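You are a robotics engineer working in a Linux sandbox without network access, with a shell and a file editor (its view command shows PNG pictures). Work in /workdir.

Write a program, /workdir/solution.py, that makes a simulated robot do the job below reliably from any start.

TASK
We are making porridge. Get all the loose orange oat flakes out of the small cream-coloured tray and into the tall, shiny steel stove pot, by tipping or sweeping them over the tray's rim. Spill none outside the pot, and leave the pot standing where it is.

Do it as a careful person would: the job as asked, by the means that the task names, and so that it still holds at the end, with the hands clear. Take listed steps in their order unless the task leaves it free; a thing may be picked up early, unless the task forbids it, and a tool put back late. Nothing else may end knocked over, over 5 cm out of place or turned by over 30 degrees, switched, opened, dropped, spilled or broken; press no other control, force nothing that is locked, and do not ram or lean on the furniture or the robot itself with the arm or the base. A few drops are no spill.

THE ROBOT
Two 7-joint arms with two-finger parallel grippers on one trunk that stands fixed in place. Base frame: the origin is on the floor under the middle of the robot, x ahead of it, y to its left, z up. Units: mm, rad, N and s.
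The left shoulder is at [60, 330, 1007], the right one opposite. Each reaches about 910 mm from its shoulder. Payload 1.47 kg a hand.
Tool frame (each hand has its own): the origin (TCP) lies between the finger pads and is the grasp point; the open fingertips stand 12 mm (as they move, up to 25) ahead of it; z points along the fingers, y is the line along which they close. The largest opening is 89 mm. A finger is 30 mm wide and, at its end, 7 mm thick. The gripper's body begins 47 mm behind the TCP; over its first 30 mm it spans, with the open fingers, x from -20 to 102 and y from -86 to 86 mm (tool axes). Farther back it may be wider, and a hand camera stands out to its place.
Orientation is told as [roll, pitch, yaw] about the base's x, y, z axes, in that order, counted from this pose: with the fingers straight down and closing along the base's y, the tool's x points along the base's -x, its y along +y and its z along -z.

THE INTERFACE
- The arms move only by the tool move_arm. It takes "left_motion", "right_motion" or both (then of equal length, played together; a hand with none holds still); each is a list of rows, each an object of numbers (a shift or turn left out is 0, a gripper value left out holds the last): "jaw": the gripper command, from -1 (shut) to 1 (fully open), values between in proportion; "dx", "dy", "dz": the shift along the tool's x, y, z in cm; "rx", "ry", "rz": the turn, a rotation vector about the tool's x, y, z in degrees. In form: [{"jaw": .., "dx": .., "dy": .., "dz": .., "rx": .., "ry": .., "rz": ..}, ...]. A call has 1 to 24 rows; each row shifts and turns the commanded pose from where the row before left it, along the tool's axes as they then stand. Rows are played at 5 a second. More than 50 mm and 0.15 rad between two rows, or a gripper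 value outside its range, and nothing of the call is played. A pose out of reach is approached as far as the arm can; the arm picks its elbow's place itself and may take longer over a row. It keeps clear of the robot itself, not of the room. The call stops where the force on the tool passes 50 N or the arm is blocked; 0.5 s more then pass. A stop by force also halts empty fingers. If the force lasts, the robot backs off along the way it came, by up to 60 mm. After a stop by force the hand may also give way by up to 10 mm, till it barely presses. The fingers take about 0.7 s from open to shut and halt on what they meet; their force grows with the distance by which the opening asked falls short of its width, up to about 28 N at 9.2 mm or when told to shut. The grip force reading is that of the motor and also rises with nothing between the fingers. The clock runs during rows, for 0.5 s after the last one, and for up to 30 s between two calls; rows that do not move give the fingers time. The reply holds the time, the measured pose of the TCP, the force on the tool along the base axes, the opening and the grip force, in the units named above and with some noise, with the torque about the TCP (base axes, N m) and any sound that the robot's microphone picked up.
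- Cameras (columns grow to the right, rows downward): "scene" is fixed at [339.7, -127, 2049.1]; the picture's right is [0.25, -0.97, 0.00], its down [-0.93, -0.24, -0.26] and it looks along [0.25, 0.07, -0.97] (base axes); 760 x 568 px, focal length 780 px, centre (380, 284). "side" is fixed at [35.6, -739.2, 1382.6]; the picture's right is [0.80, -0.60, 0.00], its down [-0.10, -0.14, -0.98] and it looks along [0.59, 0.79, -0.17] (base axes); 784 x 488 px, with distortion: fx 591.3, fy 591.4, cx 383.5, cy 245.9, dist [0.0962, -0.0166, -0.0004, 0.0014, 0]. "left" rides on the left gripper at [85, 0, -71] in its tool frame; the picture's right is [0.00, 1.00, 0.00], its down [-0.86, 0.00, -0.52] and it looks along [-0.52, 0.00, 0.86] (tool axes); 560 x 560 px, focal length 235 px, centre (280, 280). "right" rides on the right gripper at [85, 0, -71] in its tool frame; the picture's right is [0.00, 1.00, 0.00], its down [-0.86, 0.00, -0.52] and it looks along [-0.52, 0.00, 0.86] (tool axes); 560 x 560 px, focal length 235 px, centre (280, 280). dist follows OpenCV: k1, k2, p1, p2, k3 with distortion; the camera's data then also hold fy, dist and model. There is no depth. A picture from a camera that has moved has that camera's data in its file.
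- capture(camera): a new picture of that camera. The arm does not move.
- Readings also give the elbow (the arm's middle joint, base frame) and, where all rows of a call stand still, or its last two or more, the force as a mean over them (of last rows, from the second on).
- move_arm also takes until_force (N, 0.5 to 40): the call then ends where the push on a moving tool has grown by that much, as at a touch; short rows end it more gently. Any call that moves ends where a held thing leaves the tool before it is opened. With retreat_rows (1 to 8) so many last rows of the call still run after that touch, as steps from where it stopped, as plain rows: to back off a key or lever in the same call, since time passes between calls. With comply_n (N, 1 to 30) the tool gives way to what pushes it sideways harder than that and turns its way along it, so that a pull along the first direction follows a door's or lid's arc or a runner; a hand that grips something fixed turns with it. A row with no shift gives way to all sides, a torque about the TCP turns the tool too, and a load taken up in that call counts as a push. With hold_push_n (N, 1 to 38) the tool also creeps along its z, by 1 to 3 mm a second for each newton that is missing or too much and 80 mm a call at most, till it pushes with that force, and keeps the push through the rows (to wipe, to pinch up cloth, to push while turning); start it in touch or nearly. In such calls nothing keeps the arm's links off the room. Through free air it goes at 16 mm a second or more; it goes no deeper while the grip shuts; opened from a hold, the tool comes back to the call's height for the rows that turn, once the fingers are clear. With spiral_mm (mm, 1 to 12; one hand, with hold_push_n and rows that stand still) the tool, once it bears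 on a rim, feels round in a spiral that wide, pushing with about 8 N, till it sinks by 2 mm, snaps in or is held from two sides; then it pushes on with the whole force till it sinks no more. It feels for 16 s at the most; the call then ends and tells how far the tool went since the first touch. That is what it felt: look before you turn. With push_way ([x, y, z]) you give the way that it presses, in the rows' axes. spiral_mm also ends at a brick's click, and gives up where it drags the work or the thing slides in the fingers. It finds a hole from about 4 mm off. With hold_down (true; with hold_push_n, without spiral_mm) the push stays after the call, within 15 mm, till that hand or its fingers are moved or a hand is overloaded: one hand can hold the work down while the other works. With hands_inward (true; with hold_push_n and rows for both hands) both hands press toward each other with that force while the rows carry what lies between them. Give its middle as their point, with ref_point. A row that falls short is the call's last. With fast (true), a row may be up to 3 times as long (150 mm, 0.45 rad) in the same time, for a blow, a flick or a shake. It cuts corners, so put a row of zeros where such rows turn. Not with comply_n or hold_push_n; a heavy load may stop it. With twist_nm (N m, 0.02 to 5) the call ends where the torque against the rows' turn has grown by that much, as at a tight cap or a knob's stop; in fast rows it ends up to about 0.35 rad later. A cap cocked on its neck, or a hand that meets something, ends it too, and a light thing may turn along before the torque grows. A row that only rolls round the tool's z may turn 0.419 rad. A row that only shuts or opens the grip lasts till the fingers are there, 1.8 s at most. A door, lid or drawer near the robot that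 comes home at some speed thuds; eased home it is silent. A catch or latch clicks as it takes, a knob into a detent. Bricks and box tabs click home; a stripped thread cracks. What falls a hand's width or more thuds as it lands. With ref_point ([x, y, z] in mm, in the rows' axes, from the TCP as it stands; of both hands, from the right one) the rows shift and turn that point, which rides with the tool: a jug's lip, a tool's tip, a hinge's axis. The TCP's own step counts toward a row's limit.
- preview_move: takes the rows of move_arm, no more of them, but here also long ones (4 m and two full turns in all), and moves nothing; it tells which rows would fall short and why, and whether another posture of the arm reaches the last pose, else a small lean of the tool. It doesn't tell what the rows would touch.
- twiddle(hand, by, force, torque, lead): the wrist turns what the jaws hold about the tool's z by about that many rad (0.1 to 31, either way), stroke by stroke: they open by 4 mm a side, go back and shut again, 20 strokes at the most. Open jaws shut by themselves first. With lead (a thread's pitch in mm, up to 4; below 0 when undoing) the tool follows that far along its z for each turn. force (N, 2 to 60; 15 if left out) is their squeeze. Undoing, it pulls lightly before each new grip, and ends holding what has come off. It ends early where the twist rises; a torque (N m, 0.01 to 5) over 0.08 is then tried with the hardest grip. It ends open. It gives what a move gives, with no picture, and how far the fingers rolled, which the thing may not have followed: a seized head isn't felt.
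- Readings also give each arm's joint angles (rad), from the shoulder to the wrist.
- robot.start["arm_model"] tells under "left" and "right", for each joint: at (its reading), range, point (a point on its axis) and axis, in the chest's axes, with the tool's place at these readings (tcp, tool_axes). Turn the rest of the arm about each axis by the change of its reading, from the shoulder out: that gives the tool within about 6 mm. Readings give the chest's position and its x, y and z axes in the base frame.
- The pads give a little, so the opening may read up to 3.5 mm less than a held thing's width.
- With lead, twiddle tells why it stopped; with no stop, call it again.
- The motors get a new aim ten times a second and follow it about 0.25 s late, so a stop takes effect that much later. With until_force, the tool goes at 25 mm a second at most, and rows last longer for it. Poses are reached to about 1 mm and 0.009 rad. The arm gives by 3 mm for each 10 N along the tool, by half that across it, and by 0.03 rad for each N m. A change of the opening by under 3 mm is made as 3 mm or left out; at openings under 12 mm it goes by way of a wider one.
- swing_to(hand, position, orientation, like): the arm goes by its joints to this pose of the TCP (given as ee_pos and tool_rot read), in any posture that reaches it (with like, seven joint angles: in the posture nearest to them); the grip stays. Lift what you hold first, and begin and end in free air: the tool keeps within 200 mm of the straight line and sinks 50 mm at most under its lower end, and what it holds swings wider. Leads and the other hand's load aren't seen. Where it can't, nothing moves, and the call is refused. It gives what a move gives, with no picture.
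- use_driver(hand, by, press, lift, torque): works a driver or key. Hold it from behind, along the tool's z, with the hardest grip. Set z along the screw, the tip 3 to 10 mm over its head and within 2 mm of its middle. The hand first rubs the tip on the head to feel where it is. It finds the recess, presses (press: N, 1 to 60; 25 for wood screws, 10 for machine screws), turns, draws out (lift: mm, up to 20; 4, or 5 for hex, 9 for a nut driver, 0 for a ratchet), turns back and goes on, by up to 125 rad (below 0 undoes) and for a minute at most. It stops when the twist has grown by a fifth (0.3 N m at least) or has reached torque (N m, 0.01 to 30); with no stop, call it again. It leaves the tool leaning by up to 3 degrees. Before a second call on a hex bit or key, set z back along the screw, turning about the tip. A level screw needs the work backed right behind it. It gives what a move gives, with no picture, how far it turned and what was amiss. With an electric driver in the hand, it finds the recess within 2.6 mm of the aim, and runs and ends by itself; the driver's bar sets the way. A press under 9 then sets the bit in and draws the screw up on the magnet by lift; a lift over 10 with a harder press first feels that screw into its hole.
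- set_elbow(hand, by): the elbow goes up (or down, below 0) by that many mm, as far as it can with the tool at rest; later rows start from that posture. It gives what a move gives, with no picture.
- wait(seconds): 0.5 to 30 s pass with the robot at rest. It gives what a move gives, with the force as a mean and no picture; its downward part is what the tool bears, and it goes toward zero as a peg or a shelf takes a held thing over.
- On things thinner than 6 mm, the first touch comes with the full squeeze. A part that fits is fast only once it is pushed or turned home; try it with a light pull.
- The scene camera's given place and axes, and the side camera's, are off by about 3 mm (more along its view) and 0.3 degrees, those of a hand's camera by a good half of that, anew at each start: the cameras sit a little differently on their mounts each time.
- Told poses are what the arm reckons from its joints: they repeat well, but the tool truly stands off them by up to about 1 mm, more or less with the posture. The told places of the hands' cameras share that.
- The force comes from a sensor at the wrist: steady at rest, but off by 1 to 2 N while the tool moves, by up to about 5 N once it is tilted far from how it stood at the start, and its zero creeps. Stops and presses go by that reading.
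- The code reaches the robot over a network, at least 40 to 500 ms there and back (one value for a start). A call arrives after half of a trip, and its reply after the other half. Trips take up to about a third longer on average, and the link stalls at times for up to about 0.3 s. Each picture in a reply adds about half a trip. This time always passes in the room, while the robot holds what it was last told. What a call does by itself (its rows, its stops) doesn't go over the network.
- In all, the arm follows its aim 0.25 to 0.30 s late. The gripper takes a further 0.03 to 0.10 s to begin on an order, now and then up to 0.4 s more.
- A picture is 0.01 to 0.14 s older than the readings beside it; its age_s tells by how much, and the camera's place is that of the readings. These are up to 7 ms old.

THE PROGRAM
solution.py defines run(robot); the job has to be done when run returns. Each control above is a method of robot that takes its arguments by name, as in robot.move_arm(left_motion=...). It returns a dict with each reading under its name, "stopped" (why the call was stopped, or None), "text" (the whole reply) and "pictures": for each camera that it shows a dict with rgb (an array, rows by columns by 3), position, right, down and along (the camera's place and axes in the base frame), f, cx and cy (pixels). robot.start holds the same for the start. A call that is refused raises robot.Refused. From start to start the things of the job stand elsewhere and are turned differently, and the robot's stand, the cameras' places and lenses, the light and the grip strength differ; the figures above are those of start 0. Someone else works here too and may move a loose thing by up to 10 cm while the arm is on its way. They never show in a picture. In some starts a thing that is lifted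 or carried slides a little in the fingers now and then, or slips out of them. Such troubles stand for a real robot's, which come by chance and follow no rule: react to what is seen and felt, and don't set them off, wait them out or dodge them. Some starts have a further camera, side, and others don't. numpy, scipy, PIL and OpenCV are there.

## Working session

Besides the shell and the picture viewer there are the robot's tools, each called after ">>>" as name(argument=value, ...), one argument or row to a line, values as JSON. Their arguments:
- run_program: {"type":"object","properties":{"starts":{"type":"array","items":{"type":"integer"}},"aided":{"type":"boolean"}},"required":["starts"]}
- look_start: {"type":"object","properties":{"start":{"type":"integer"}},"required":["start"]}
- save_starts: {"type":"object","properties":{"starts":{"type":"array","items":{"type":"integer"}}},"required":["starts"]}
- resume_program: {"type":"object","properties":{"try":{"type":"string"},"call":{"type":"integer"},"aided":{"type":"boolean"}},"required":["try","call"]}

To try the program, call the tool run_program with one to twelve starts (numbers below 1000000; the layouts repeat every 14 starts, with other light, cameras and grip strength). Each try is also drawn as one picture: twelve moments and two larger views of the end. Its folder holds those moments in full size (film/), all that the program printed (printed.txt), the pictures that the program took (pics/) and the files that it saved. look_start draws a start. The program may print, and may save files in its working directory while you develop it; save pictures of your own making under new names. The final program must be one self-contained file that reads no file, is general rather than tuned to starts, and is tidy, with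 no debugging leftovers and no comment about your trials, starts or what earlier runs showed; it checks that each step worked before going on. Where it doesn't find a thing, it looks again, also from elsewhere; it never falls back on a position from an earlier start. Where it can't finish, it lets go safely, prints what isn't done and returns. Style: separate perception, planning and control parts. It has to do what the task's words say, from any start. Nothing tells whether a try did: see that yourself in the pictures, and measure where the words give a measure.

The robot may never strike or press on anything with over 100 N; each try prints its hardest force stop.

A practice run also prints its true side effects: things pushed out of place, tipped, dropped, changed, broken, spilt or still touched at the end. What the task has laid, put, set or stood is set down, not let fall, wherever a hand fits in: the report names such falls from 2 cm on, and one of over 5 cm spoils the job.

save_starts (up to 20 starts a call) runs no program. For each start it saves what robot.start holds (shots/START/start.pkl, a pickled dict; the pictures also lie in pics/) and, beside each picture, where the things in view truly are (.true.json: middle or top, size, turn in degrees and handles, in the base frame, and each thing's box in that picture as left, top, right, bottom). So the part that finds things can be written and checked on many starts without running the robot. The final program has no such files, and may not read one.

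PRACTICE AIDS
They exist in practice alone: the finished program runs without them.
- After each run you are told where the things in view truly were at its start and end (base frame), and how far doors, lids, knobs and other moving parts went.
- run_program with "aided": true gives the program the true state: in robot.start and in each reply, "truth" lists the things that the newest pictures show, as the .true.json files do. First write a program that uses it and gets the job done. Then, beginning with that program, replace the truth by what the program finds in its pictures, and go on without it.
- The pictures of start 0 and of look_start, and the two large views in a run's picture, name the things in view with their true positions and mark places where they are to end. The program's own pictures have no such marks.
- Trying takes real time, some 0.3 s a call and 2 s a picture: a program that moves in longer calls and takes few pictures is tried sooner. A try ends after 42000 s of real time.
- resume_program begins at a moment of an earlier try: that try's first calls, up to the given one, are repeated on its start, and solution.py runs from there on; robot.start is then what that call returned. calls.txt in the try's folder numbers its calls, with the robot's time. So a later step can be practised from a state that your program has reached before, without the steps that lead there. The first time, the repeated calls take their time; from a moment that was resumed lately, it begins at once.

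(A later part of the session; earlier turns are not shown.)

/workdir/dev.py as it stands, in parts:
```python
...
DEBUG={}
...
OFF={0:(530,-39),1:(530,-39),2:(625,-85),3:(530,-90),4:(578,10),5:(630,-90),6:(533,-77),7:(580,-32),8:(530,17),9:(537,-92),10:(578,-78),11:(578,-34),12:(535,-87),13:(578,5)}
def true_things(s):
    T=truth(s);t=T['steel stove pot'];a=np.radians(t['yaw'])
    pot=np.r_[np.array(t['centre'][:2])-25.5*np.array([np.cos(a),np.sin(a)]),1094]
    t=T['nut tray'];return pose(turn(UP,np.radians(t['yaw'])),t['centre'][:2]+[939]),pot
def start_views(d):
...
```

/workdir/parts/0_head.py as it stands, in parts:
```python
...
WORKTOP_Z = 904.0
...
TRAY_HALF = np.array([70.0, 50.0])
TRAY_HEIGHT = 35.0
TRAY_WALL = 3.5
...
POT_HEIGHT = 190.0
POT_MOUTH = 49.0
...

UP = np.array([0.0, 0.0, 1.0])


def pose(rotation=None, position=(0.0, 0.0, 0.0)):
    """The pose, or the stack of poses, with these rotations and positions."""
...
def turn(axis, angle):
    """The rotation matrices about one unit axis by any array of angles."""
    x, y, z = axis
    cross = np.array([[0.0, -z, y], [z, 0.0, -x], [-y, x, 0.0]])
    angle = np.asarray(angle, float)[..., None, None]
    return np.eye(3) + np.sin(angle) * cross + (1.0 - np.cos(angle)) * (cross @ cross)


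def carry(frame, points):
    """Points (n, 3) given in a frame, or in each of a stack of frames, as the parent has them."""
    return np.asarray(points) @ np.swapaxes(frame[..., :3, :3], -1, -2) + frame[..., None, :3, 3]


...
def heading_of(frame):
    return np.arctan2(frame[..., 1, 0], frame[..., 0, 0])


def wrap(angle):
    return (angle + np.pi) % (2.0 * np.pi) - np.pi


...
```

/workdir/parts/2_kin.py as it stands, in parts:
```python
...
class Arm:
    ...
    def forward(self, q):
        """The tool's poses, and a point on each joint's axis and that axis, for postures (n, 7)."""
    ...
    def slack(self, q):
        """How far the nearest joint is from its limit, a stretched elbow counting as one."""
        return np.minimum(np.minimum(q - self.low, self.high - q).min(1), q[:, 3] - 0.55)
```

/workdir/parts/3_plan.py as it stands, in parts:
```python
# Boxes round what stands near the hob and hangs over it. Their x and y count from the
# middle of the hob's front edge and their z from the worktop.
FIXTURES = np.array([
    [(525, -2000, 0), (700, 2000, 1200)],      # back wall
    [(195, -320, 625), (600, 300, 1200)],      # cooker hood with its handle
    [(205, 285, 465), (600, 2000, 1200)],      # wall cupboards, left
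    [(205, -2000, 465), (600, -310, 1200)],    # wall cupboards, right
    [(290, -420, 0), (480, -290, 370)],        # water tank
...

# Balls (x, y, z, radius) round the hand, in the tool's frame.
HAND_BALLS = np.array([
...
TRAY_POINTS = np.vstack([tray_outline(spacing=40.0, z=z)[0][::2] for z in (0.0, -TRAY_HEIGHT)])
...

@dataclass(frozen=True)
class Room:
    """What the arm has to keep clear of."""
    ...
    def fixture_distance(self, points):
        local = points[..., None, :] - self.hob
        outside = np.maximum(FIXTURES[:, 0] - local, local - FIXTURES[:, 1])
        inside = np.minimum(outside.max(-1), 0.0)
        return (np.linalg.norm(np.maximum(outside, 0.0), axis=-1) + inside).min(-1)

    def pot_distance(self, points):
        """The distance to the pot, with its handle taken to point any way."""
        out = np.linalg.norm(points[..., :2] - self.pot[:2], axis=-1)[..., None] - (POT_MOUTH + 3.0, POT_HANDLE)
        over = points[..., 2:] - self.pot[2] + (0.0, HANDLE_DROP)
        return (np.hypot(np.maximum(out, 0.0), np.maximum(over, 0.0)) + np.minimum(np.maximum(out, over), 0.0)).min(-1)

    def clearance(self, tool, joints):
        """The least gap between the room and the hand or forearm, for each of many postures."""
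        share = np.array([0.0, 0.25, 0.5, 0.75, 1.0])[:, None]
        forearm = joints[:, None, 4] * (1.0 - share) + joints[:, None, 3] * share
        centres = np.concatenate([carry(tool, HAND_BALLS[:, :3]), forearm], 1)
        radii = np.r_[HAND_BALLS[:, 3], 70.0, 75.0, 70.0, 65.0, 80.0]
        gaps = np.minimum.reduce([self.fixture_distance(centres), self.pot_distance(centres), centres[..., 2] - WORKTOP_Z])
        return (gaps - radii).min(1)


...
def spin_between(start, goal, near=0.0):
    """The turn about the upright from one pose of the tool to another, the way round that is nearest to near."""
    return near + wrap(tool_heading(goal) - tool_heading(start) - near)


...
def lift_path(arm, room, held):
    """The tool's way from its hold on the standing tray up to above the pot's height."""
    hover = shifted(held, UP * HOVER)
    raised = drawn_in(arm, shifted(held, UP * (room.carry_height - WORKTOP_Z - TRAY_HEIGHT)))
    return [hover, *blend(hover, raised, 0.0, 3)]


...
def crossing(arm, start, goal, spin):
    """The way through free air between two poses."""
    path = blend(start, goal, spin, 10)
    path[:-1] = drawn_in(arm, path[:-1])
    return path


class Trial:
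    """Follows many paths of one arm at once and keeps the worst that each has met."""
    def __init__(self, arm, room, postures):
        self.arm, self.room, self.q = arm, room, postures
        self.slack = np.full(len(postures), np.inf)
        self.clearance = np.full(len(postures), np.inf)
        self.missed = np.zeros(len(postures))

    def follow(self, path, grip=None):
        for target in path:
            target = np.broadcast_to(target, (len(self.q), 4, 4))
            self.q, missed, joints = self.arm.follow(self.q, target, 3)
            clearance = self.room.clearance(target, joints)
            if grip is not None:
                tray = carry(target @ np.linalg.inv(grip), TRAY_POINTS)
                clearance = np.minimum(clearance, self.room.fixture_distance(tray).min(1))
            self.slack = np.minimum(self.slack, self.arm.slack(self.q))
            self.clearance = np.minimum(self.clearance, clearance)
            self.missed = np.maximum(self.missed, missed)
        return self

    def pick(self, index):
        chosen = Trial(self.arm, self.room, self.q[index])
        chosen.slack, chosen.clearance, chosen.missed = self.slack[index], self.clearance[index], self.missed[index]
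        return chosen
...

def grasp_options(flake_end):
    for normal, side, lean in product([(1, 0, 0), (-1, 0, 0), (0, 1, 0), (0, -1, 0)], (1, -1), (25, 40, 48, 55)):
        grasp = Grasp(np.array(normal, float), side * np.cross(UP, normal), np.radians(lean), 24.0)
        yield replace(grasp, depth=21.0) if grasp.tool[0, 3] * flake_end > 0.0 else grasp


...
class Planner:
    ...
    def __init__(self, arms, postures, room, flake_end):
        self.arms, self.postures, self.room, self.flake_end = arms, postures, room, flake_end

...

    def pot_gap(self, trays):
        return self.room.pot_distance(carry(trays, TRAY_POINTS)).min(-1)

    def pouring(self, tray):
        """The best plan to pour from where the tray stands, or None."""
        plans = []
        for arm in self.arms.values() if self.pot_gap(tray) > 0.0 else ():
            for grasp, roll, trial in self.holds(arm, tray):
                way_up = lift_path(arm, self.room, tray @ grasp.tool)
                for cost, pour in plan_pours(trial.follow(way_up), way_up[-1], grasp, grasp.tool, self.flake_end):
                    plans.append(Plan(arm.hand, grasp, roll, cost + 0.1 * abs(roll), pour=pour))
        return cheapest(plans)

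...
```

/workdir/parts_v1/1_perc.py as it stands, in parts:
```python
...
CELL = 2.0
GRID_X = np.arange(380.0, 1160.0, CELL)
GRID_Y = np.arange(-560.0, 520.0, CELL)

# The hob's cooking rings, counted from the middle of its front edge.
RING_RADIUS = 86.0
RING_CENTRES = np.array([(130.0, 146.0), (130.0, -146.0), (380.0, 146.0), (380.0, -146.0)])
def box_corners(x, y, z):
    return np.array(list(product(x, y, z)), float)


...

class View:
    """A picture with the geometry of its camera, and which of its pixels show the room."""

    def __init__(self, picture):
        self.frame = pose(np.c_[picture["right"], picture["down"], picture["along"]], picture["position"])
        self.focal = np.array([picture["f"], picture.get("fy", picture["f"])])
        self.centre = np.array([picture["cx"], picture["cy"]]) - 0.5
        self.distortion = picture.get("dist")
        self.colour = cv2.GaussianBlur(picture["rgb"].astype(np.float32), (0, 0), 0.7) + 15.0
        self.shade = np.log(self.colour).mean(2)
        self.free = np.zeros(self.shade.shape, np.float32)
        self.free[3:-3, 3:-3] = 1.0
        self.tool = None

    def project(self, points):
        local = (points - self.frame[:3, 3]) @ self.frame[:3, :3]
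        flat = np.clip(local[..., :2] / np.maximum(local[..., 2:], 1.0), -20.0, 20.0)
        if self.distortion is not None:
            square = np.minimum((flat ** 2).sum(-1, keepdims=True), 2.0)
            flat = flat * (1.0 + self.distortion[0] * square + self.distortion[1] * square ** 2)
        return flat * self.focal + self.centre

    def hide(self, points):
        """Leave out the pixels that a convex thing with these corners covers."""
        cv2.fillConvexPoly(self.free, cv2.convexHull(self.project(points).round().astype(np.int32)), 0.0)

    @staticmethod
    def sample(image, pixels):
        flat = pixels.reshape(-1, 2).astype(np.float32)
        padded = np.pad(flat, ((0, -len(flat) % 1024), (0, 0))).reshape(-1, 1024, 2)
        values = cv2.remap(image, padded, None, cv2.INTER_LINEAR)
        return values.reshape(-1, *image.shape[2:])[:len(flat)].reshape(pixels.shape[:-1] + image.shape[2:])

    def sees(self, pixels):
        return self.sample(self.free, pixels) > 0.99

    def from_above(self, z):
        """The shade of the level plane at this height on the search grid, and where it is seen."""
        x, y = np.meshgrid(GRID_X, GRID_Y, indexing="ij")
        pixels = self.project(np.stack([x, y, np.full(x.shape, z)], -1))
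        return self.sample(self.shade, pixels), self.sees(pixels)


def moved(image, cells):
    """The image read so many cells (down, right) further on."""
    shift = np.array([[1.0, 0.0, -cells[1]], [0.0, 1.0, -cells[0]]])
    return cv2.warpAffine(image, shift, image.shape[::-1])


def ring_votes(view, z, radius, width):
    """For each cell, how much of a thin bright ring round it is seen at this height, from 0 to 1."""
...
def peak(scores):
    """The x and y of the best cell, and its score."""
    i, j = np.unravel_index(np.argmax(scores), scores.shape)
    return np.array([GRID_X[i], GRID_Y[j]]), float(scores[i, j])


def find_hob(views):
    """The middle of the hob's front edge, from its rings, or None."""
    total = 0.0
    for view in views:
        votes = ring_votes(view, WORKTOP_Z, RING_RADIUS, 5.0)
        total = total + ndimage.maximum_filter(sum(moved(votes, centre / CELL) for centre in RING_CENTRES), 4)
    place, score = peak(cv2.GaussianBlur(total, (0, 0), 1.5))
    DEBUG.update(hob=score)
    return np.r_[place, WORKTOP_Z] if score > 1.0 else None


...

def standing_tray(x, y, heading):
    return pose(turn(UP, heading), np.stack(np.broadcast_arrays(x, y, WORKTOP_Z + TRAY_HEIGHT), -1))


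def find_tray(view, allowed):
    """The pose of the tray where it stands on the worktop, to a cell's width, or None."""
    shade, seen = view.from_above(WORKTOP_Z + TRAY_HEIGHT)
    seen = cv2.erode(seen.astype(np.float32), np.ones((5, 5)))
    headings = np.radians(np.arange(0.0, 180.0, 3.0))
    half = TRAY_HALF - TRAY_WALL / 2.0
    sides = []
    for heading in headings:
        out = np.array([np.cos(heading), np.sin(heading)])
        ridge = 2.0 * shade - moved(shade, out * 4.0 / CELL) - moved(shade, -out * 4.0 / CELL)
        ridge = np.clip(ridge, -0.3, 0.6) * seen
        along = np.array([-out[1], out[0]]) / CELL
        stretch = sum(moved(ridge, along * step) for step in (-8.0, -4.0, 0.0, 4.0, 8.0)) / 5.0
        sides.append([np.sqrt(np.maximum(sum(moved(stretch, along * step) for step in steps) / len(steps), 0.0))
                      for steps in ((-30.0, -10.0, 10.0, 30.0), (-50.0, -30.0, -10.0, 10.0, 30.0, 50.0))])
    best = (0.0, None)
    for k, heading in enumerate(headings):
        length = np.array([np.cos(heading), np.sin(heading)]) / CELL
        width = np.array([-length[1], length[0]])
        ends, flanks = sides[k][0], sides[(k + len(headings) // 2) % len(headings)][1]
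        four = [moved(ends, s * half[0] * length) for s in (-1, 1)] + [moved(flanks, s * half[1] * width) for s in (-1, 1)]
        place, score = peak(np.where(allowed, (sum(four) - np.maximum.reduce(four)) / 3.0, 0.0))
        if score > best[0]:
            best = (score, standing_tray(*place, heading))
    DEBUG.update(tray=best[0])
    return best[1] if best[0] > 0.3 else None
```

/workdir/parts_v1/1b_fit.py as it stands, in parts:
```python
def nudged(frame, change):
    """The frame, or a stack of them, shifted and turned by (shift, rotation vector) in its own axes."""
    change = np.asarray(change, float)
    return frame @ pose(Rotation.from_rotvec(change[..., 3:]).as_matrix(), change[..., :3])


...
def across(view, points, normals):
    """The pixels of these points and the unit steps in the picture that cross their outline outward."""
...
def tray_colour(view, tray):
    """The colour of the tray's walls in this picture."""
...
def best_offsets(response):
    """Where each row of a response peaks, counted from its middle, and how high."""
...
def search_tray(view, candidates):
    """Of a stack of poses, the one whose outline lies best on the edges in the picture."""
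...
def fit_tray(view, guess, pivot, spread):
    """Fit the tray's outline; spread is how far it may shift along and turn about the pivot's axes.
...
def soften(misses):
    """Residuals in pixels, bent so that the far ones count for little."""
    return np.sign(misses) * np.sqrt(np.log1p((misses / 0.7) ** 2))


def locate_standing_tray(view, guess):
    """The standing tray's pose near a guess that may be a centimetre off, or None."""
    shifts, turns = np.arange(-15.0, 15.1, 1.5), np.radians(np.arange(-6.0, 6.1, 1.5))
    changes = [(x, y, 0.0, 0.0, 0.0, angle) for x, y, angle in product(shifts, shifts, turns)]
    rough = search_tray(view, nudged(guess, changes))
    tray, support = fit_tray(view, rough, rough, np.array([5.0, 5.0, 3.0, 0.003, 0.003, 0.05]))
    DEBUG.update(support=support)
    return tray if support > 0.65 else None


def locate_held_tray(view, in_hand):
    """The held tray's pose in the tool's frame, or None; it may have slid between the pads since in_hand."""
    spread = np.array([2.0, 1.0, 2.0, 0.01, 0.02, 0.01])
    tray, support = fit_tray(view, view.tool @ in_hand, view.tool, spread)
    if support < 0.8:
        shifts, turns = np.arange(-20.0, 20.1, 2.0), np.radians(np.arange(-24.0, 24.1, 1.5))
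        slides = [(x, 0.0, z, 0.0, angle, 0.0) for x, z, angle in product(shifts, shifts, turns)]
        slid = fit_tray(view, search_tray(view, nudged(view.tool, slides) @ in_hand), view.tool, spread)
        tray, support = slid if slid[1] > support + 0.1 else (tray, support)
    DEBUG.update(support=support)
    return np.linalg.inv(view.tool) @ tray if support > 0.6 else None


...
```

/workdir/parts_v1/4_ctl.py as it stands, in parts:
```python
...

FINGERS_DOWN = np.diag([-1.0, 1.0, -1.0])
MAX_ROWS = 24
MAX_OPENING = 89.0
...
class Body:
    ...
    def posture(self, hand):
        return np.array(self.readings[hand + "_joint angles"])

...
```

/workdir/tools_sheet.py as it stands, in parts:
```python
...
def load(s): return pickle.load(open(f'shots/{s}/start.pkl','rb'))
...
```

View /workdir/v.png

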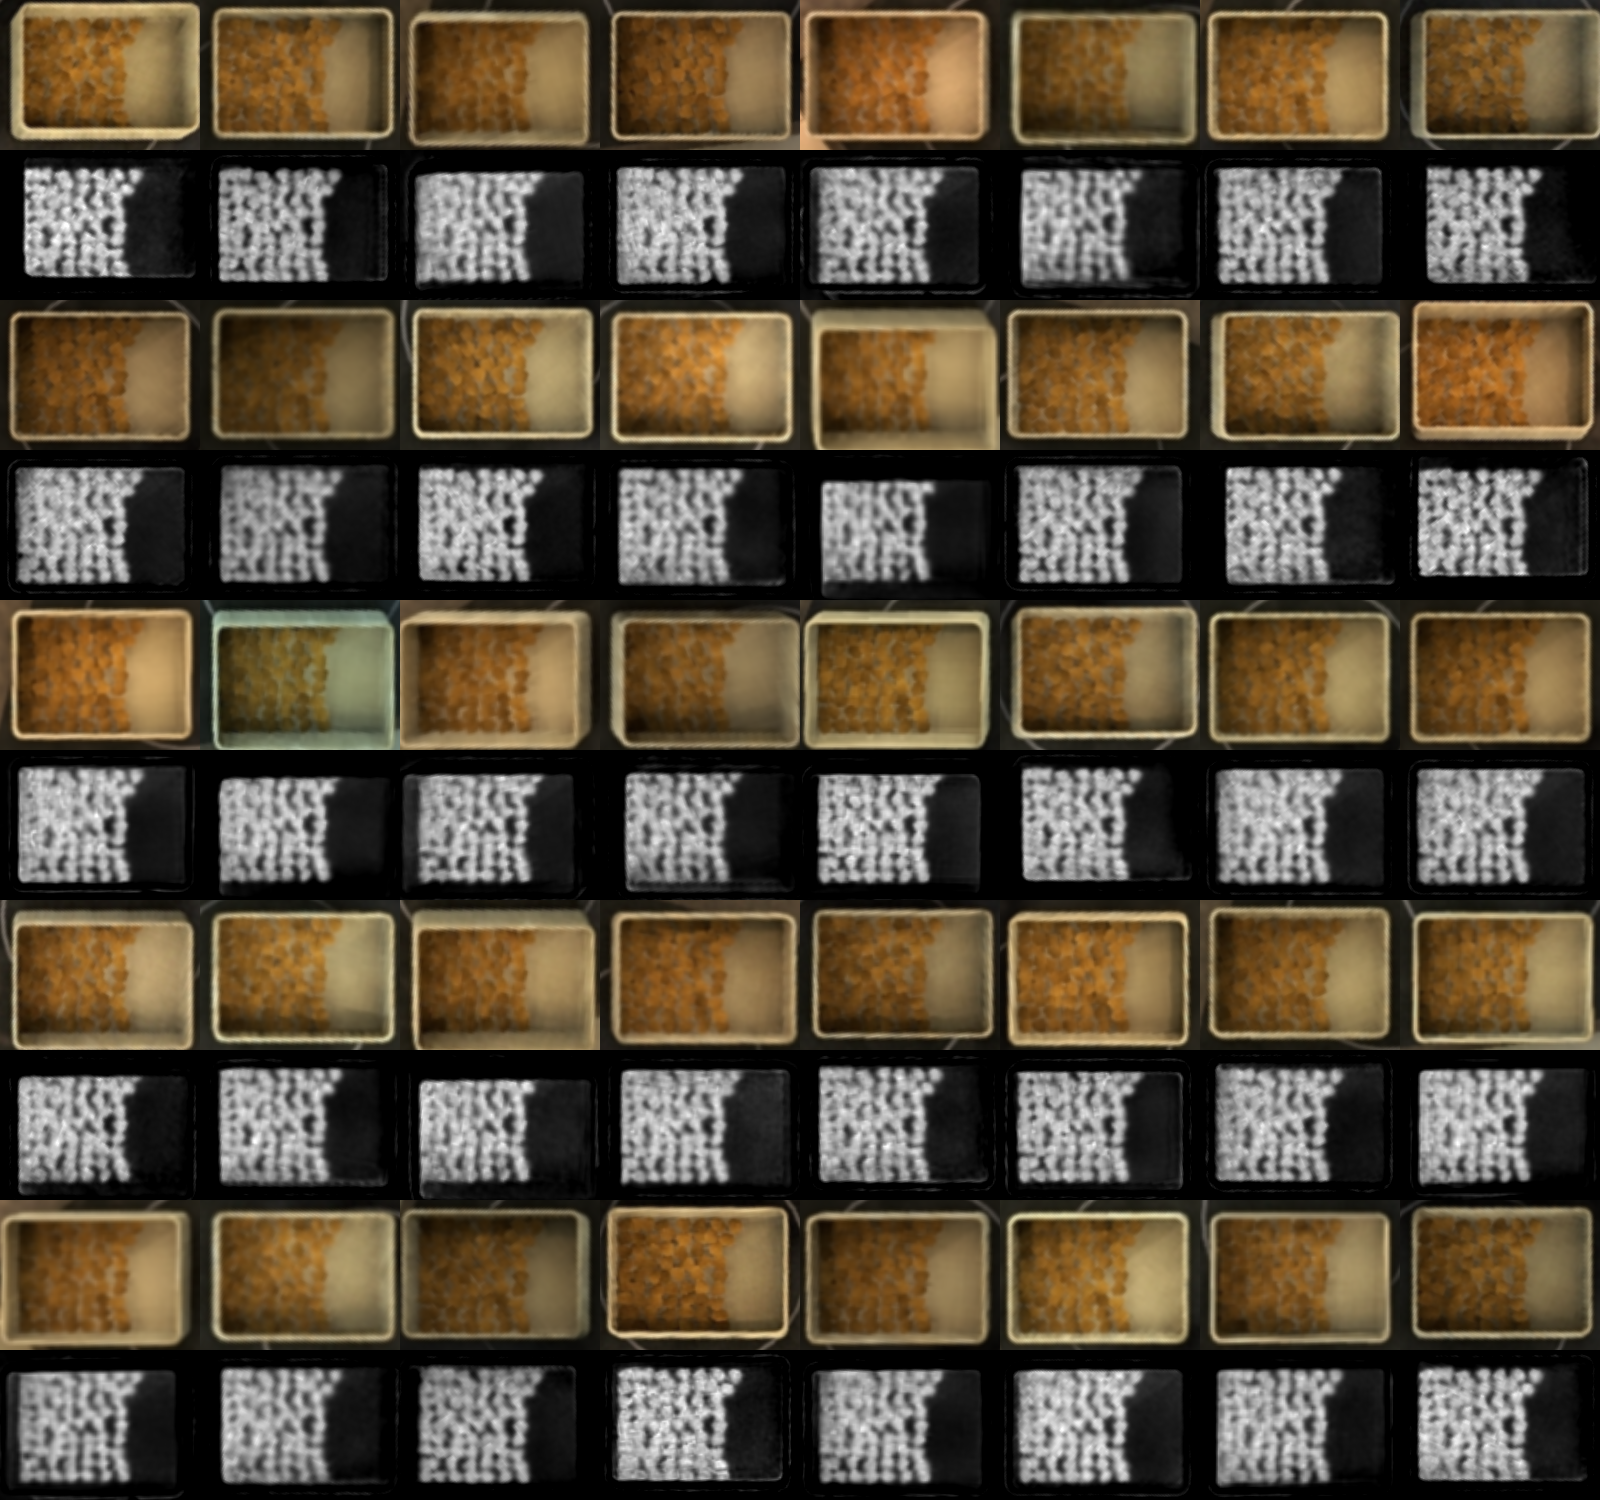

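```bash
cd /workdir; cat > /tmp/e.py <<'EOF'
s=open('parts/1_perc.py').read()
s=s.replace('''GRID_Y = np.arange(-560.0, 520.0, CELL)
''','''GRID_Y = np.arange(-560.0, 520.0, CELL)
CELLS = np.stack(np.meshgrid(GRID_X, GRID_Y, indexing="ij"), -1)
''')
s=s.replace('''        x, y = np.meshgrid(GRID_X, GRID_Y, indexing="ij")
        pixels = self.project(np.stack([x, y, np.full(x.shape, z)], -1))
''','''        pixels = self.project(np.dstack([CELLS, np.full(CELLS.shape[:2], z)]))
''')
s=s.replace('''    def __init__(self, picture):
        self.frame = pose(np.c_[picture["right"], picture["down"], picture["along"]], picture["position"])
''','''    def __init__(self, picture):
        self.frame = camera_frame(picture)
''')
s=s.replace('''class View:
''','''def camera_frame(picture):
    axes = np.c_[picture["right"], picture["down"], picture["along"]]
    return pose(Rotation.from_matrix(axes).as_matrix(), picture["position"])


class View:
''')
s=s.replace('''    @staticmethod
    def sample''','''    def hide_tray(self, tray):
        self.hide(carry(tray, box_corners(*np.outer(TRAY_HALF + 3.0, (-1, 1)), (-TRAY_HEIGHT, 2.0))))

    @staticmethod
    def sample''')
s=s.replace('''    i, j = np.unravel_index(np.argmax(scores), scores.shape)
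    return np.array([GRID_X[i], GRID_Y[j]]), float(scores[i, j])
''','''    best = np.unravel_index(np.argmax(scores), scores.shape)
    return CELLS[best], float(scores[best])


def cells_near(point, radius):
    return np.linalg.norm(CELLS - point[:2], axis=-1) < radius


def open_cells(hob):
    """The cells of the worktop round the hob where nothing else stands."""
    local = CELLS - hob[:2]
    free = (local[..., 0] > -20.0) & (np.abs(local[..., 1]) < 430.0)
    for low, high in FIXTURES[FIXTURES[:, 0, 2] <= 0.0, :, :2]:
        free &= ~((local > low - 20.0) & (local < high + 20.0)).all(-1)
    return free
''')
a=s.index('def find_hob');b=s.index('def standing_tray')
s=s[:a]+'''def find_hob(view):
    """The middle of the hob's front edge, from its rings, or None."""
    votes = ring_votes(view, WORKTOP_Z, RING_RADIUS, 5.0)
    total = ndimage.maximum_filter(sum(moved(votes, centre / CELL) for centre in RING_CENTRES), 4)
    place, score = peak(cv2.GaussianBlur(total, (0, 0), 1.5))
    DEBUG.update(hob=score)  # DEBUG
    return np.r_[place, WORKTOP_Z] if score > 0.7 else None


def pot_guesses(view, allowed):
    """The likeliest places of the pot's mouth among the allowed cells."""
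    votes = ring_votes(view, WORKTOP_Z + POT_HEIGHT, POT_MOUTH, 3.5)
    scores = np.where(allowed, votes - cv2.GaussianBlur(votes, (0, 0), 8.0), 0.0)
    for _ in range(3):
        place, score = peak(scores)
        if score > 0.07:
            yield np.r_[place, WORKTOP_Z + POT_HEIGHT]
        scores[cells_near(place, 12.0)] = 0.0


'''+s[b:]
s=s.replace('def find_tray(view, allowed):','def tray_guess(view, allowed):')
s=s.replace("    DEBUG.update(tray=best[0])\n","    DEBUG.update(tray=best[0])  # DEBUG\n")
open('parts/1_perc.py','w').write(s)

s=open('parts/1b_fit.py').read()
a=s.index('def locate_standing_tray');b=s.index('def locate_held_tray')
s=s[:a]+'''def locate_standing_tray(view, guess):
    """The standing tray's pose near a guess that may be two centimetres off, or None."""
    shifts, turns = np.arange(-21.0, 21.1, 1.5), np.radians(np.arange(-6.0, 6.1, 1.5))
    changes = [(x, y, 0.0, 0.0, 0.0, angle) for x, y, angle in product(shifts, shifts, turns)]
    rough = search_tray(view, nudged(guess, changes))
    tray, support = fit_tray(view, rough, rough, np.array([5.0, 5.0, 3.0, 0.003, 0.003, 0.05]))
    DEBUG.update(support=round(support, 2), z=round(tray[2, 3] - 939, 1))  # DEBUG
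    ray = tray[:3, 3] - view.frame[:3, 3]
    place = tray[:3, 3] + ray * (guess[2, 3] - tray[2, 3]) / ray[2]
    return standing_tray(*place[:2], heading_of(tray)) if support > 0.72 else None


def find_tray(view, allowed):
    """The pose of the tray where it stands among the allowed cells, or None."""
    guess = tray_guess(view, allowed)
    return None if guess is None else locate_standing_tray(view, guess)


'''+s[b:]
s=s.replace("    DEBUG.update(support=support)\n","    DEBUG.update(support=round(support, 2))  # DEBUG\n")
a=s.index('@dataclass(frozen=True)\nclass RimSighting')
s=s[:a]+'''def find_flakes(view, tray):
    """Where flakes lie on the tray's floor, in its frame: a point for each square mm of them."""
    inner = TRAY_HALF - TRAY_WALL - 1.0
    x, y = np.meshgrid(np.arange(-inner[0], inner[0]), np.arange(-inner[1], inner[1]))
    opening = np.dstack([x, y, 0.0 * x])
    pixels = view.project(carry(tray, opening))
    tint = np.log(np.maximum(view.sample(view.colour, pixels), 1.0) / tray_colour(view, tray))
    orange = ndimage.binary_opening((tint[..., 0] - tint[..., 2] > 0.4) & view.sees(pixels), np.ones((3, 3)))
    DEBUG.update(tint=round(float(np.sort((tint[..., 0] - tint[..., 2])[view.sees(pixels)])[-15]), 2))  # DEBUG
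    eye = carry(np.linalg.inv(tray), [view.frame[:3, 3]])[0]
    return (eye + (opening[orange] - eye) * (1.0 + (TRAY_HEIGHT - 7.0) / eye[2]))[:, :2]


def trace_rim(view, guess):
    """Fit the pot's rim near a guess that is a few mm off; gives the mouth's middle and how many points agree."""
    angles = np.linspace(0.0, 2.0 * np.pi, 120, endpoint=False)
    normals = np.c_[np.cos(angles), np.sin(angles), 0.0 * angles]
    pot, radius, eye = np.array(guess, float), POT_MOUTH, view.frame[:3, 3]
    for reach in (9, 5, 3):
        pixels, steps = across(view, pot + radius * normals, (UP, normals))
        line = pixels[:, None] + np.arange(-reach, reach + 1.0)[:, None] * steps[:, None]
        top, inner, outer = (view.sample(view.shade, line + side * steps[:, None]) for side in (0.0, -3.0, 3.0))
        offsets, strength = best_offsets(np.minimum(top - inner, top - outer) + 0.1 * (2.0 * top - inner - outer))
        seen = view.sees(line).all(1)
        found = seen & (strength > 0.08)
        if found.sum() < 30:
            return pot, 0
        flat = (pixels + offsets[:, None] * steps - view.centre)[found] / view.focal
        rays = np.c_[flat, np.ones(len(flat))] @ view.frame[:3, :3].T
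        points = eye[:2] + rays[:, :2] * (pot[2] - eye[2]) / rays[:, 2:]
        fit = optimize.least_squares(
            lambda p: np.r_[soften(np.linalg.norm(points - p[:2], axis=1) - p[2]), p[2] - POT_MOUTH],
            np.r_[pot[:2], radius]).x
        pot[:2], radius = fit[:2], fit[2]
    agreeing = np.sum(np.abs(np.linalg.norm(points - pot[:2], axis=1) - radius) < 1.0)
    DEBUG.setdefault("rim", []).append((int(agreeing), int(seen.sum()), round(float(radius), 1)))  # DEBUG
    return pot, agreeing if agreeing > 0.5 * seen.sum() and abs(radius - POT_MOUTH) < 3.0 else 0


def find_pot(view, allowed):
    """The middle of the pot's mouth among the allowed cells, or None."""
    DEBUG["rim"] = []  # DEBUG
    fits = [trace_rim(view, guess) for guess in pot_guesses(view, allowed)]
    pot, agreeing = max(fits, key=lambda fit: fit[1], default=(None, 0))
    return pot if agreeing >= 32 else None


'''
open('parts/1b_fit.py','w').write(s)

# the fixtures belong to what is known of the room
s=open('parts/3_plan.py').read()
a=s.index('# Boxes round');b=s.index('# Balls (x')
fix=s[a:b];s=s[:a]+s[b:]
s=s.replace('''            clearance = self.room.clearance(target, joints)
            if grip is not None:
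                tray = carry(target @ np.linalg.inv(grip), TRAY_POINTS)
                clearance = np.minimum(clearance, self.room.fixture_distance(tray).min(1))
            self.slack = np.minimum(self.slack, self.arm.slack(self.q))
            self.clearance = np.minimum(self.clearance, clearance)
            self.missed = np.maximum(self.missed, missed)
''','''            self.slack = np.minimum(self.slack, self.arm.slack(self.q))
            self.missed = np.maximum(self.missed, missed)
            if self.room is not None:
                self.clearance = np.minimum(self.clearance, self.room.clearance(target, joints))
            if grip is not None:
                tray = carry(target @ np.linalg.inv(grip), TRAY_POINTS)
                self.clearance = np.minimum(self.clearance, self.room.fixture_distance(tray).min(1))
''')
s=s.replace('''def grasp_options(''','''def free_way(arm, posture, goal):
    """The way to a pose high over the worktop, turning whichever way round suits the joints, and its cost."""
    tool = arm.forward(posture[None])[0][0]
    spin = spin_between(tool, goal)
    spins = np.array([spin, spin - np.copysign(2.0 * np.pi, spin)])
    paths = crossing(arm, np.stack([tool, tool]), goal, spins)
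    costs = Trial(arm, None, np.tile(posture, (2, 1))).follow(paths).cost + 0.3 * np.abs(spins)
    return paths[:, np.argmin(costs)], costs.min()


def parking_way(arm, posture):
    """The way to a rest beside the trunk, with the hand's camera turned toward the hob as far as the wrist likes."""
    side = np.sign(arm.shoulder[1])
    ways = []
    for away in np.radians([0, 30, -30, 60, -60, 90, -90]):
        goal = pose(turn(UP, away - 0.7 * side) @ FINGERS_DOWN, arm.shoulder + (280.0, 130.0 * side, 300.0))
        path, cost = free_way(arm, posture, goal)
        ways.append((cost + 0.6 * abs(away), path))
    return min(ways, key=lambda way: way[0])[1]


def lookout_way(arm, posture):
    """The way to a place in front of the hob from which the hand's camera overlooks it."""
    side = np.sign(arm.shoulder[1])
    goal = pose(turn((0, 1, 0), -0.35) @ FINGERS_DOWN, (440.0, 130.0 * side, 1300.0))
    return free_way(arm, posture, goal)[0]


def landing_place(arm, posture, room, wanted, grip):
    """The place nearest to the wanted one where the hand, now high, can set the tray down."""
    offsets = sorted(product(np.arange(-90.0, 91.0, 15.0), repeat=2), key=lambda offset: np.hypot(*offset))
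    places = standing_tray(*(wanted[:2, 3] + offsets).T, np.full(len(offsets), heading_of(wanted)))
    way_up = lift_path(arm, room, places @ grip)
    trial = Trial(arm, None, np.tile(posture, (len(places), 1))).follow(free_way(arm, posture, way_up[-1][0])[0])
    trial.room = room
    trial.follow([*way_up[::-1], places @ grip], grip)
    usable = np.isfinite(trial.cost) & (room.pot_gap(places) > -8.0) & (places[:, 0, 3] > room.hob[0] + 15.0)
    return places[np.argmax(usable)]


def grasp_options(''')
s=s.replace('''    def pot_gap(self, trays):
        return self.room.pot_distance(carry(trays, TRAY_POINTS)).min(-1)

''','')
s=s.replace('self.pot_gap(','self.room.pot_gap(')
s=s.replace('''    def clearance(self, tool, joints):''','''    def pot_gap(self, trays):
        return self.pot_distance(carry(trays, TRAY_POINTS)).min(-1)

    def clearance(self, tool, joints):''')
s=s.replace('''        passes = self.room.pot_gap(trays).min(0) > np.minimum(np.minimum(self.room.pot_gap(goals), self.room.pot_gap(tray)) - 3.0, 10.0)
''','''        at_ends = np.minimum(self.room.pot_gap(goals), self.room.pot_gap(tray))
        passes = self.room.pot_gap(trays).min(0) > np.minimum(at_ends - 5.0, 10.0)
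''')
open('parts/3_plan.py','w').write(s)
s=open('parts/0_head.py').read()
s=s.replace('UP = np.array([0.0, 0.0, 1.0])\n',fix+'UP = np.array([0.0, 0.0, 1.0])\nFINGERS_DOWN = np.diag([-1.0, 1.0, -1.0])\n')
open('parts/0_head.py','w').write(s)
s=open('parts/4_ctl.py').read()
s=s.replace('FINGERS_DOWN = np.diag([-1.0, 1.0, -1.0])\n','')
open('parts/4_ctl.py','w').write(s)
EOF
python3 /tmp/e.py
cat > t14.py <<'EOF'
from dev import *
np.set_printoptions(suppress=True,precision=1,linewidth=200)
for s in map(int,sys.argv[1:]):
    d=load(s);tray,pot=true_things(s);out=f'{s}'
    for c,v in start_views(d).items():
        hob=find_hob(v);out+=f'\n  {c} hob {None if hob is None else hob[:2]-OFF[s%14]} {DEBUG["hob"]:.2f}'
        al=open_cells(np.r_[OFF[s%14],904.])
        DEBUG['support']=None
        t=find_tray(v,al);out+=f' tray {None if t is None else np.r_[(t-tray)[:2,3],np.degrees(wrap(2*(heading_of(t)-heading_of(tray)))/2)]} {DEBUG["tray"]:.2f} {DEBUG["support"]}'
        if t is not None:
            f=find_flakes(v,t);out+=f' fl {len(f)} {f[:,0].mean()*np.sign(t[:3,0]@tray[:3,0]):.0f}';v.hide_tray(t)
        p=find_pot(v,al);out+=f' pot {None if p is None else (p-pot)[:2]} {DEBUG["rim"]}'
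    print(out,flush=True)
EOF
export OMP_NUM_THREADS=1; python3 t14.py $(seq 0 9) > /tmp/a.txt 2>&1 & python3 t14.py $(seq 10 19) > /tmp/b.txt 2>&1; wait; cat /tmp/a.txt /tmp/b.txt
```

```text
0
  scene hob [-2.  1.] 2.33 tray [-1.7 -3.1 -0.5] 0.66 1.0 fl 5672 -20 pot [-0.9 -3.7] [(105, 120, 49.3), (24, 120, 48.2), (25, 120, 48.5)]
  left hob [-2.  5.] 1.03 tray [-0.9 -0.2 -0.6] 0.60 0.98 fl 4324 -21 pot None [(77, 120, 52.9), (54, 56, 52.1), (34, 120, 48.8)]
  right hob [4. 7.] 1.06 tray None 0.25 None pot None [(44, 120, 50.2), (52, 120, 54.0), (52, 68, 53.3)]
1
  scene hob [0. 1.] 0.94 tray [-2.4 -1.9  0. ] 0.71 1.0 fl 5863 -23 pot [-3.6 -3. ] [(80, 120, 49.4), (25, 120, 50.8), (18, 120, 51.4)]
  left hob [4. 1.] 1.00 tray [ 3.  -2.5  0.3] 0.55 0.95 fl 6331 -17 pot [-25.3  67.5] [(69, 120, 53.6), (35, 37, 51.6), (20, 120, 48.1)]
  right hob [2. 7.] 1.01 tray None 0.25 None pot None [(45, 120, 50.7), (43, 120, 51.7), (48, 78, 52.5)]
2
  scene hob [1. 1.] 1.64 tray [-5.  -0.5  0.4] 0.71 1.0 fl 6485 -23 pot [-7.1  0. ] [(82, 120, 48.6), (25, 120, 50.5)]
  left hob [3. 3.] 0.88 tray [-1.   1.5  0.2] 0.60 0.98 fl 3916 -12 pot None [(72, 120, 52.7), (50, 56, 52.3), (20, 120, 48.9)]
  right hob [11. -1.] 1.24 tray None 0.23 None pot None [(54, 120, 50.1), (86, 120, 53.8), (24, 68, 48.5)]
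3
  scene hob [0. 4.] 1.87 tray [-0.8 -1.6  0. ] 0.69 0.94 fl 6753 -23 pot [-0.7 -3.8] [(110, 120, 49.4), (35, 120, 48.7), (22, 120, 49.7)]
  left hob [6. 4.] 0.98 tray [ 5.6 -1.4  0.3] 0.50 0.94 fl 4011 -13 pot None [(68, 120, 53.8), (16, 120, 48.4), (20, 120, 47.8)]
  right hob [0. 6.] 1.16 tray None 0.23 None pot None [(45, 120, 50.2), (38, 120, 49.8), (81, 120, 53.2)]
4
  scene hob [-2. -2.] 1.07 tray [-3.7 -7.2 -0.6] 0.70 0.89 fl 6475 -21 pot [-5.8 -8. ] [(77, 120, 49.1), (31, 120, 52.2), (24, 120, 49.4)]
  left hob None 0.69 tray [ 2.8  1.  -0.4] 0.41 0.99 fl 3292 -21 pot None [(52, 120, 52.8), (52, 64, 52.6), (14, 120, 48.8)]
  right hob [ 2. 10.] 0.93 tray None 0.27 None pot None [(57, 120, 50.0), (54, 69, 53.0), (30, 120, 47.8)]
5
  scene hob [4. 2.] 1.29 tray [-0.1 -1.6  0.4] 0.70 0.92 fl 5850 -23 pot [ 3.3 -2.7] [(73, 120, 48.9), (22, 78, 50.6), (19, 60, 50.1)]
  left hob [2. 8.] 0.88 tray [2.2 2.  0.1] 0.52 0.98 fl 3400 -18 pot None [(73, 120, 53.2), (55, 60, 52.7), (26, 120, 48.7)]
  right hob [ 4. 10.] 0.92 tray [4.7 3.7 0.1] 0.35 1.0 fl 3217 -12 pot None [(75, 100, 53.7), (41, 120, 49.8), (28, 120, 50.3)]
6
  scene hob [ 1. -1.] 1.47 tray [ 2.   4.6 -0.4] 0.70 0.99 fl 6352 -22 pot [1. 3.] [(102, 120, 48.8), (21, 120, 49.3), (21, 120, 49.4)]
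  left hob [-5. -9.] 0.94 tray [-1.9 -2.2 -0.4] 0.58 1.0 fl 4407 -21 pot None [(76, 120, 53.0), (17, 120, 47.6)]
  right hob [  1. -11.] 0.93 tray None 0.24 None pot None [(48, 120, 50.2), (71, 96, 54.0), (39, 120, 52.7)]
7
  scene hob [2. 0.] 1.08 tray [ 0.1  4.5 -0.5] 0.69 0.98 fl 5509 -19 pot [1.7 3.5] [(94, 120, 49.0)]
  left hob None 0.51 tray [ 9.3  1.9 -0.1] 0.52 0.96 fl 3830 -22 pot None [(73, 120, 54.5), (24, 44, 51.1), (33, 63, 52.9)]
  right hob [0. 0.] 1.15 tray None 0.25 None pot None [(55, 120, 50.1), (71, 120, 53.5), (74, 92, 53.5)]
8
  scene hob [2. 1.] 1.81 tray [-0.1  2.5  0.4] 0.72 0.97 fl 6360 -21 pot [-0.8  1. ] [(100, 120, 49.3), (32, 120, 49.5), (26, 120, 50.4)]
  left hob None 0.58 tray [-4.5 -0.2  0.3] 0.55 0.98 fl 3968 -20 pot None [(71, 120, 52.6), (28, 57, 48.6), (22, 120, 47.1)]
  right hob [-2.  1.] 0.80 tray None 0.23 None pot None [(41, 120, 49.7), (59, 63, 52.5), (40, 120, 49.0)]
9
  scene hob [-1.  2.] 1.67 tray [ 5.1 -5.7  0.4] 0.74 0.99 fl 5583 -21 pot [ 4.8 -4.9] [(88, 120, 50.0), (22, 120, 49.3)]
  left hob [-5.  2.] 1.06 tray [ 0.7 -3.4  0.5] 0.33 0.99 fl 1466 -10 pot None [(72, 72, 45.1), (20, 47, 48.4)]
  right hob [-7.  8.] 1.27 tray None 0.31 0.66 pot None [(52, 120, 49.9), (59, 120, 52.5), (67, 84, 53.5)]
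10
  scene hob [0. 2.] 2.03 tray [-3.5  6.4 -0.4] 0.69 0.99 fl 6471 -23 pot [-2.3  5.4] [(98, 120, 49.0), (25, 120, 50.6)]
  left hob [ 6. -4.] 0.96 tray [3.3 1.4 0.1] 0.52 1.0 fl 4055 -13 pot None [(74, 120, 54.0), (10, 120, 49.7)]
  right hob [ 2. -4.] 1.03 tray None 0.27 None pot None [(60, 120, 49.8), (58, 120, 52.3), (80, 116, 53.1)]
11
  scene hob [2. 4.] 1.03 tray [-2.3  3.5 -0.5] 0.67 0.99 fl 6330 -23 pot [-4.5  2.2] [(92, 120, 49.0), (22, 120, 47.2)]
  left hob [ 2. -2.] 0.72 tray [-0.  -1.1 -0.7] 0.45 0.98 fl 3577 -19 pot None [(75, 120, 53.3), (31, 68, 48.1), (21, 120, 49.8)]
  right hob [2. 2.] 1.31 tray None 0.25 None pot None [(55, 120, 50.4), (64, 120, 52.9), (70, 96, 53.5)]
12
  scene hob [3. 3.] 1.78 tray [6.4 1.1 0.3] 0.63 0.99 fl 5240 -23 pot [5.4 2.2] [(98, 120, 48.9), (25, 120, 49.4), (23, 120, 49.4)]
  left hob [-1.  5.] 1.17 tray [2.9 1.4 0.7] 0.60 0.98 fl 4457 -13 pot None [(64, 120, 53.5), (28, 120, 49.1)]
  right hob [-3. -1.] 1.06 tray None 0.23 None pot None [(51, 120, 50.2), (68, 92, 53.7), (25, 92, 48.0)]
13
  scene hob [0. 3.] 1.35 tray [-1.4 -9.2 -0.2] 0.68 1.0 fl 6639 -22 pot [-0.3 -6. ] [(80, 120, 48.8), (25, 120, 50.1)]
  left hob [2. 9.] 0.88 tray [ 0.5 -2.1 -0.1] 0.50 0.97 fl 4029 -22 pot None [(72, 120, 53.3), (48, 74, 52.9)]
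  right hob [ 2. 11.] 0.76 tray None 0.24 None pot None [(45, 120, 49.5), (57, 63, 52.8), (36, 120, 51.1)]
14
  scene hob [2. 1.] 1.60 tray [-0.8 -5.1  0.1] 0.69 0.98 fl 6185 -19 pot [ 2.9 -3.9] [(85, 120, 48.6), (28, 120, 50.9)]
  left hob None 0.65 tray [-2.4  1.1 -0.9] 0.47 0.96 fl 3442 -20 pot [ -6.2 162.2] [(73, 120, 52.6), (45, 51, 51.7)]
  right hob [-8.  3.] 0.77 tray None 0.21 None pot [-14.6 238.9] [(38, 120, 49.6), (58, 71, 51.7), (59, 120, 52.0)]
15
  scene hob [-2.  7.] 0.74 tray [-3.3  1.  -0.3] 0.71 0.98 fl 5966 -22 pot [-4.7  2.6] [(87, 120, 48.7)]
  left hob [-2.  7.] 0.85 tray [-0.8 -1.2  0.3] 0.60 0.92 fl 6440 -18 pot [-29.  69.] [(73, 120, 52.9), (44, 44, 51.5), (26, 120, 45.9)]
  right hob [-2.  9.] 0.89 tray None 0.26 None pot None [(49, 120, 49.4), (62, 76, 53.0), (50, 120, 52.0)]
16
  scene hob [13.  5.] 1.97 tray [4.7 3.1 0.6] 0.73 0.97 fl 6840 -23 pot [4.2 1.2] [(98, 120, 49.6), (21, 120, 52.0), (17, 120, 49.8)]
  left hob [13.  3.] 0.78 tray [6.9 3.1 0.2] 0.52 0.97 fl 3208 -13 pot None [(69, 120, 54.3), (49, 50, 52.9), (22, 120, 48.9)]
  right hob [15.  3.] 0.99 tray None 0.22 None pot None [(40, 120, 50.8), (84, 120, 54.2), (23, 76, 49.3)]
17
  scene hob [8. 0.] 2.01 tray [ 6.9 -6.2  0.4] 0.62 0.94 fl 5760 -23 pot [ 5.9 -7.6] [(97, 120, 49.2), (26, 120, 49.8), (19, 120, 48.2)]
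  left hob [0. 4.] 1.02 tray [-0.8 -2.5  0.4] 0.58 0.92 fl 4807 -12 pot None [(69, 120, 53.2), (19, 120, 48.8)]
  right hob [0. 8.] 1.47 tray None 0.23 None pot None [(41, 120, 49.9), (80, 104, 53.6), (47, 120, 52.0)]
18
  scene hob [4. 6.] 1.62 tray [-0.6 -0.3 -0.4] 0.65 0.99 fl 5905 -22 pot [ 0.5 -2.7] [(92, 120, 48.7), (28, 120, 48.9), (28, 120, 48.0)]
  left hob [4. 4.] 0.71 tray [ 1.9 -2.9 -0.3] 0.43 0.97 fl 3535 -20 pot None [(67, 120, 53.0), (49, 66, 52.4), (20, 120, 48.4)]
  right hob [4. 8.] 1.22 tray None 0.29 None pot None [(47, 120, 49.8), (62, 84, 54.0), (28, 120, 48.8)]
19
  scene hob [-4.  4.] 1.40 tray [-5.7 -1.6 -0.2] 0.70 0.88 fl 5446 -20 pot [-3.5 -0.8] [(82, 120, 48.8), (23, 120, 49.4)]
  left hob [0. 6.] 0.90 tray [-0.7  1.2 -0.1] 0.47 1.0 fl 3069 -18 pot None [(55, 59, 52.2), (67, 120, 53.2), (20, 120, 50.3)]
  right hob None 0.50 tray [-5.6 -1.5  0.1] 0.32 0.98 fl 2692 -12 pot None [(69, 96, 52.1), (56, 120, 50.7), (33, 120, 49.1)]
```

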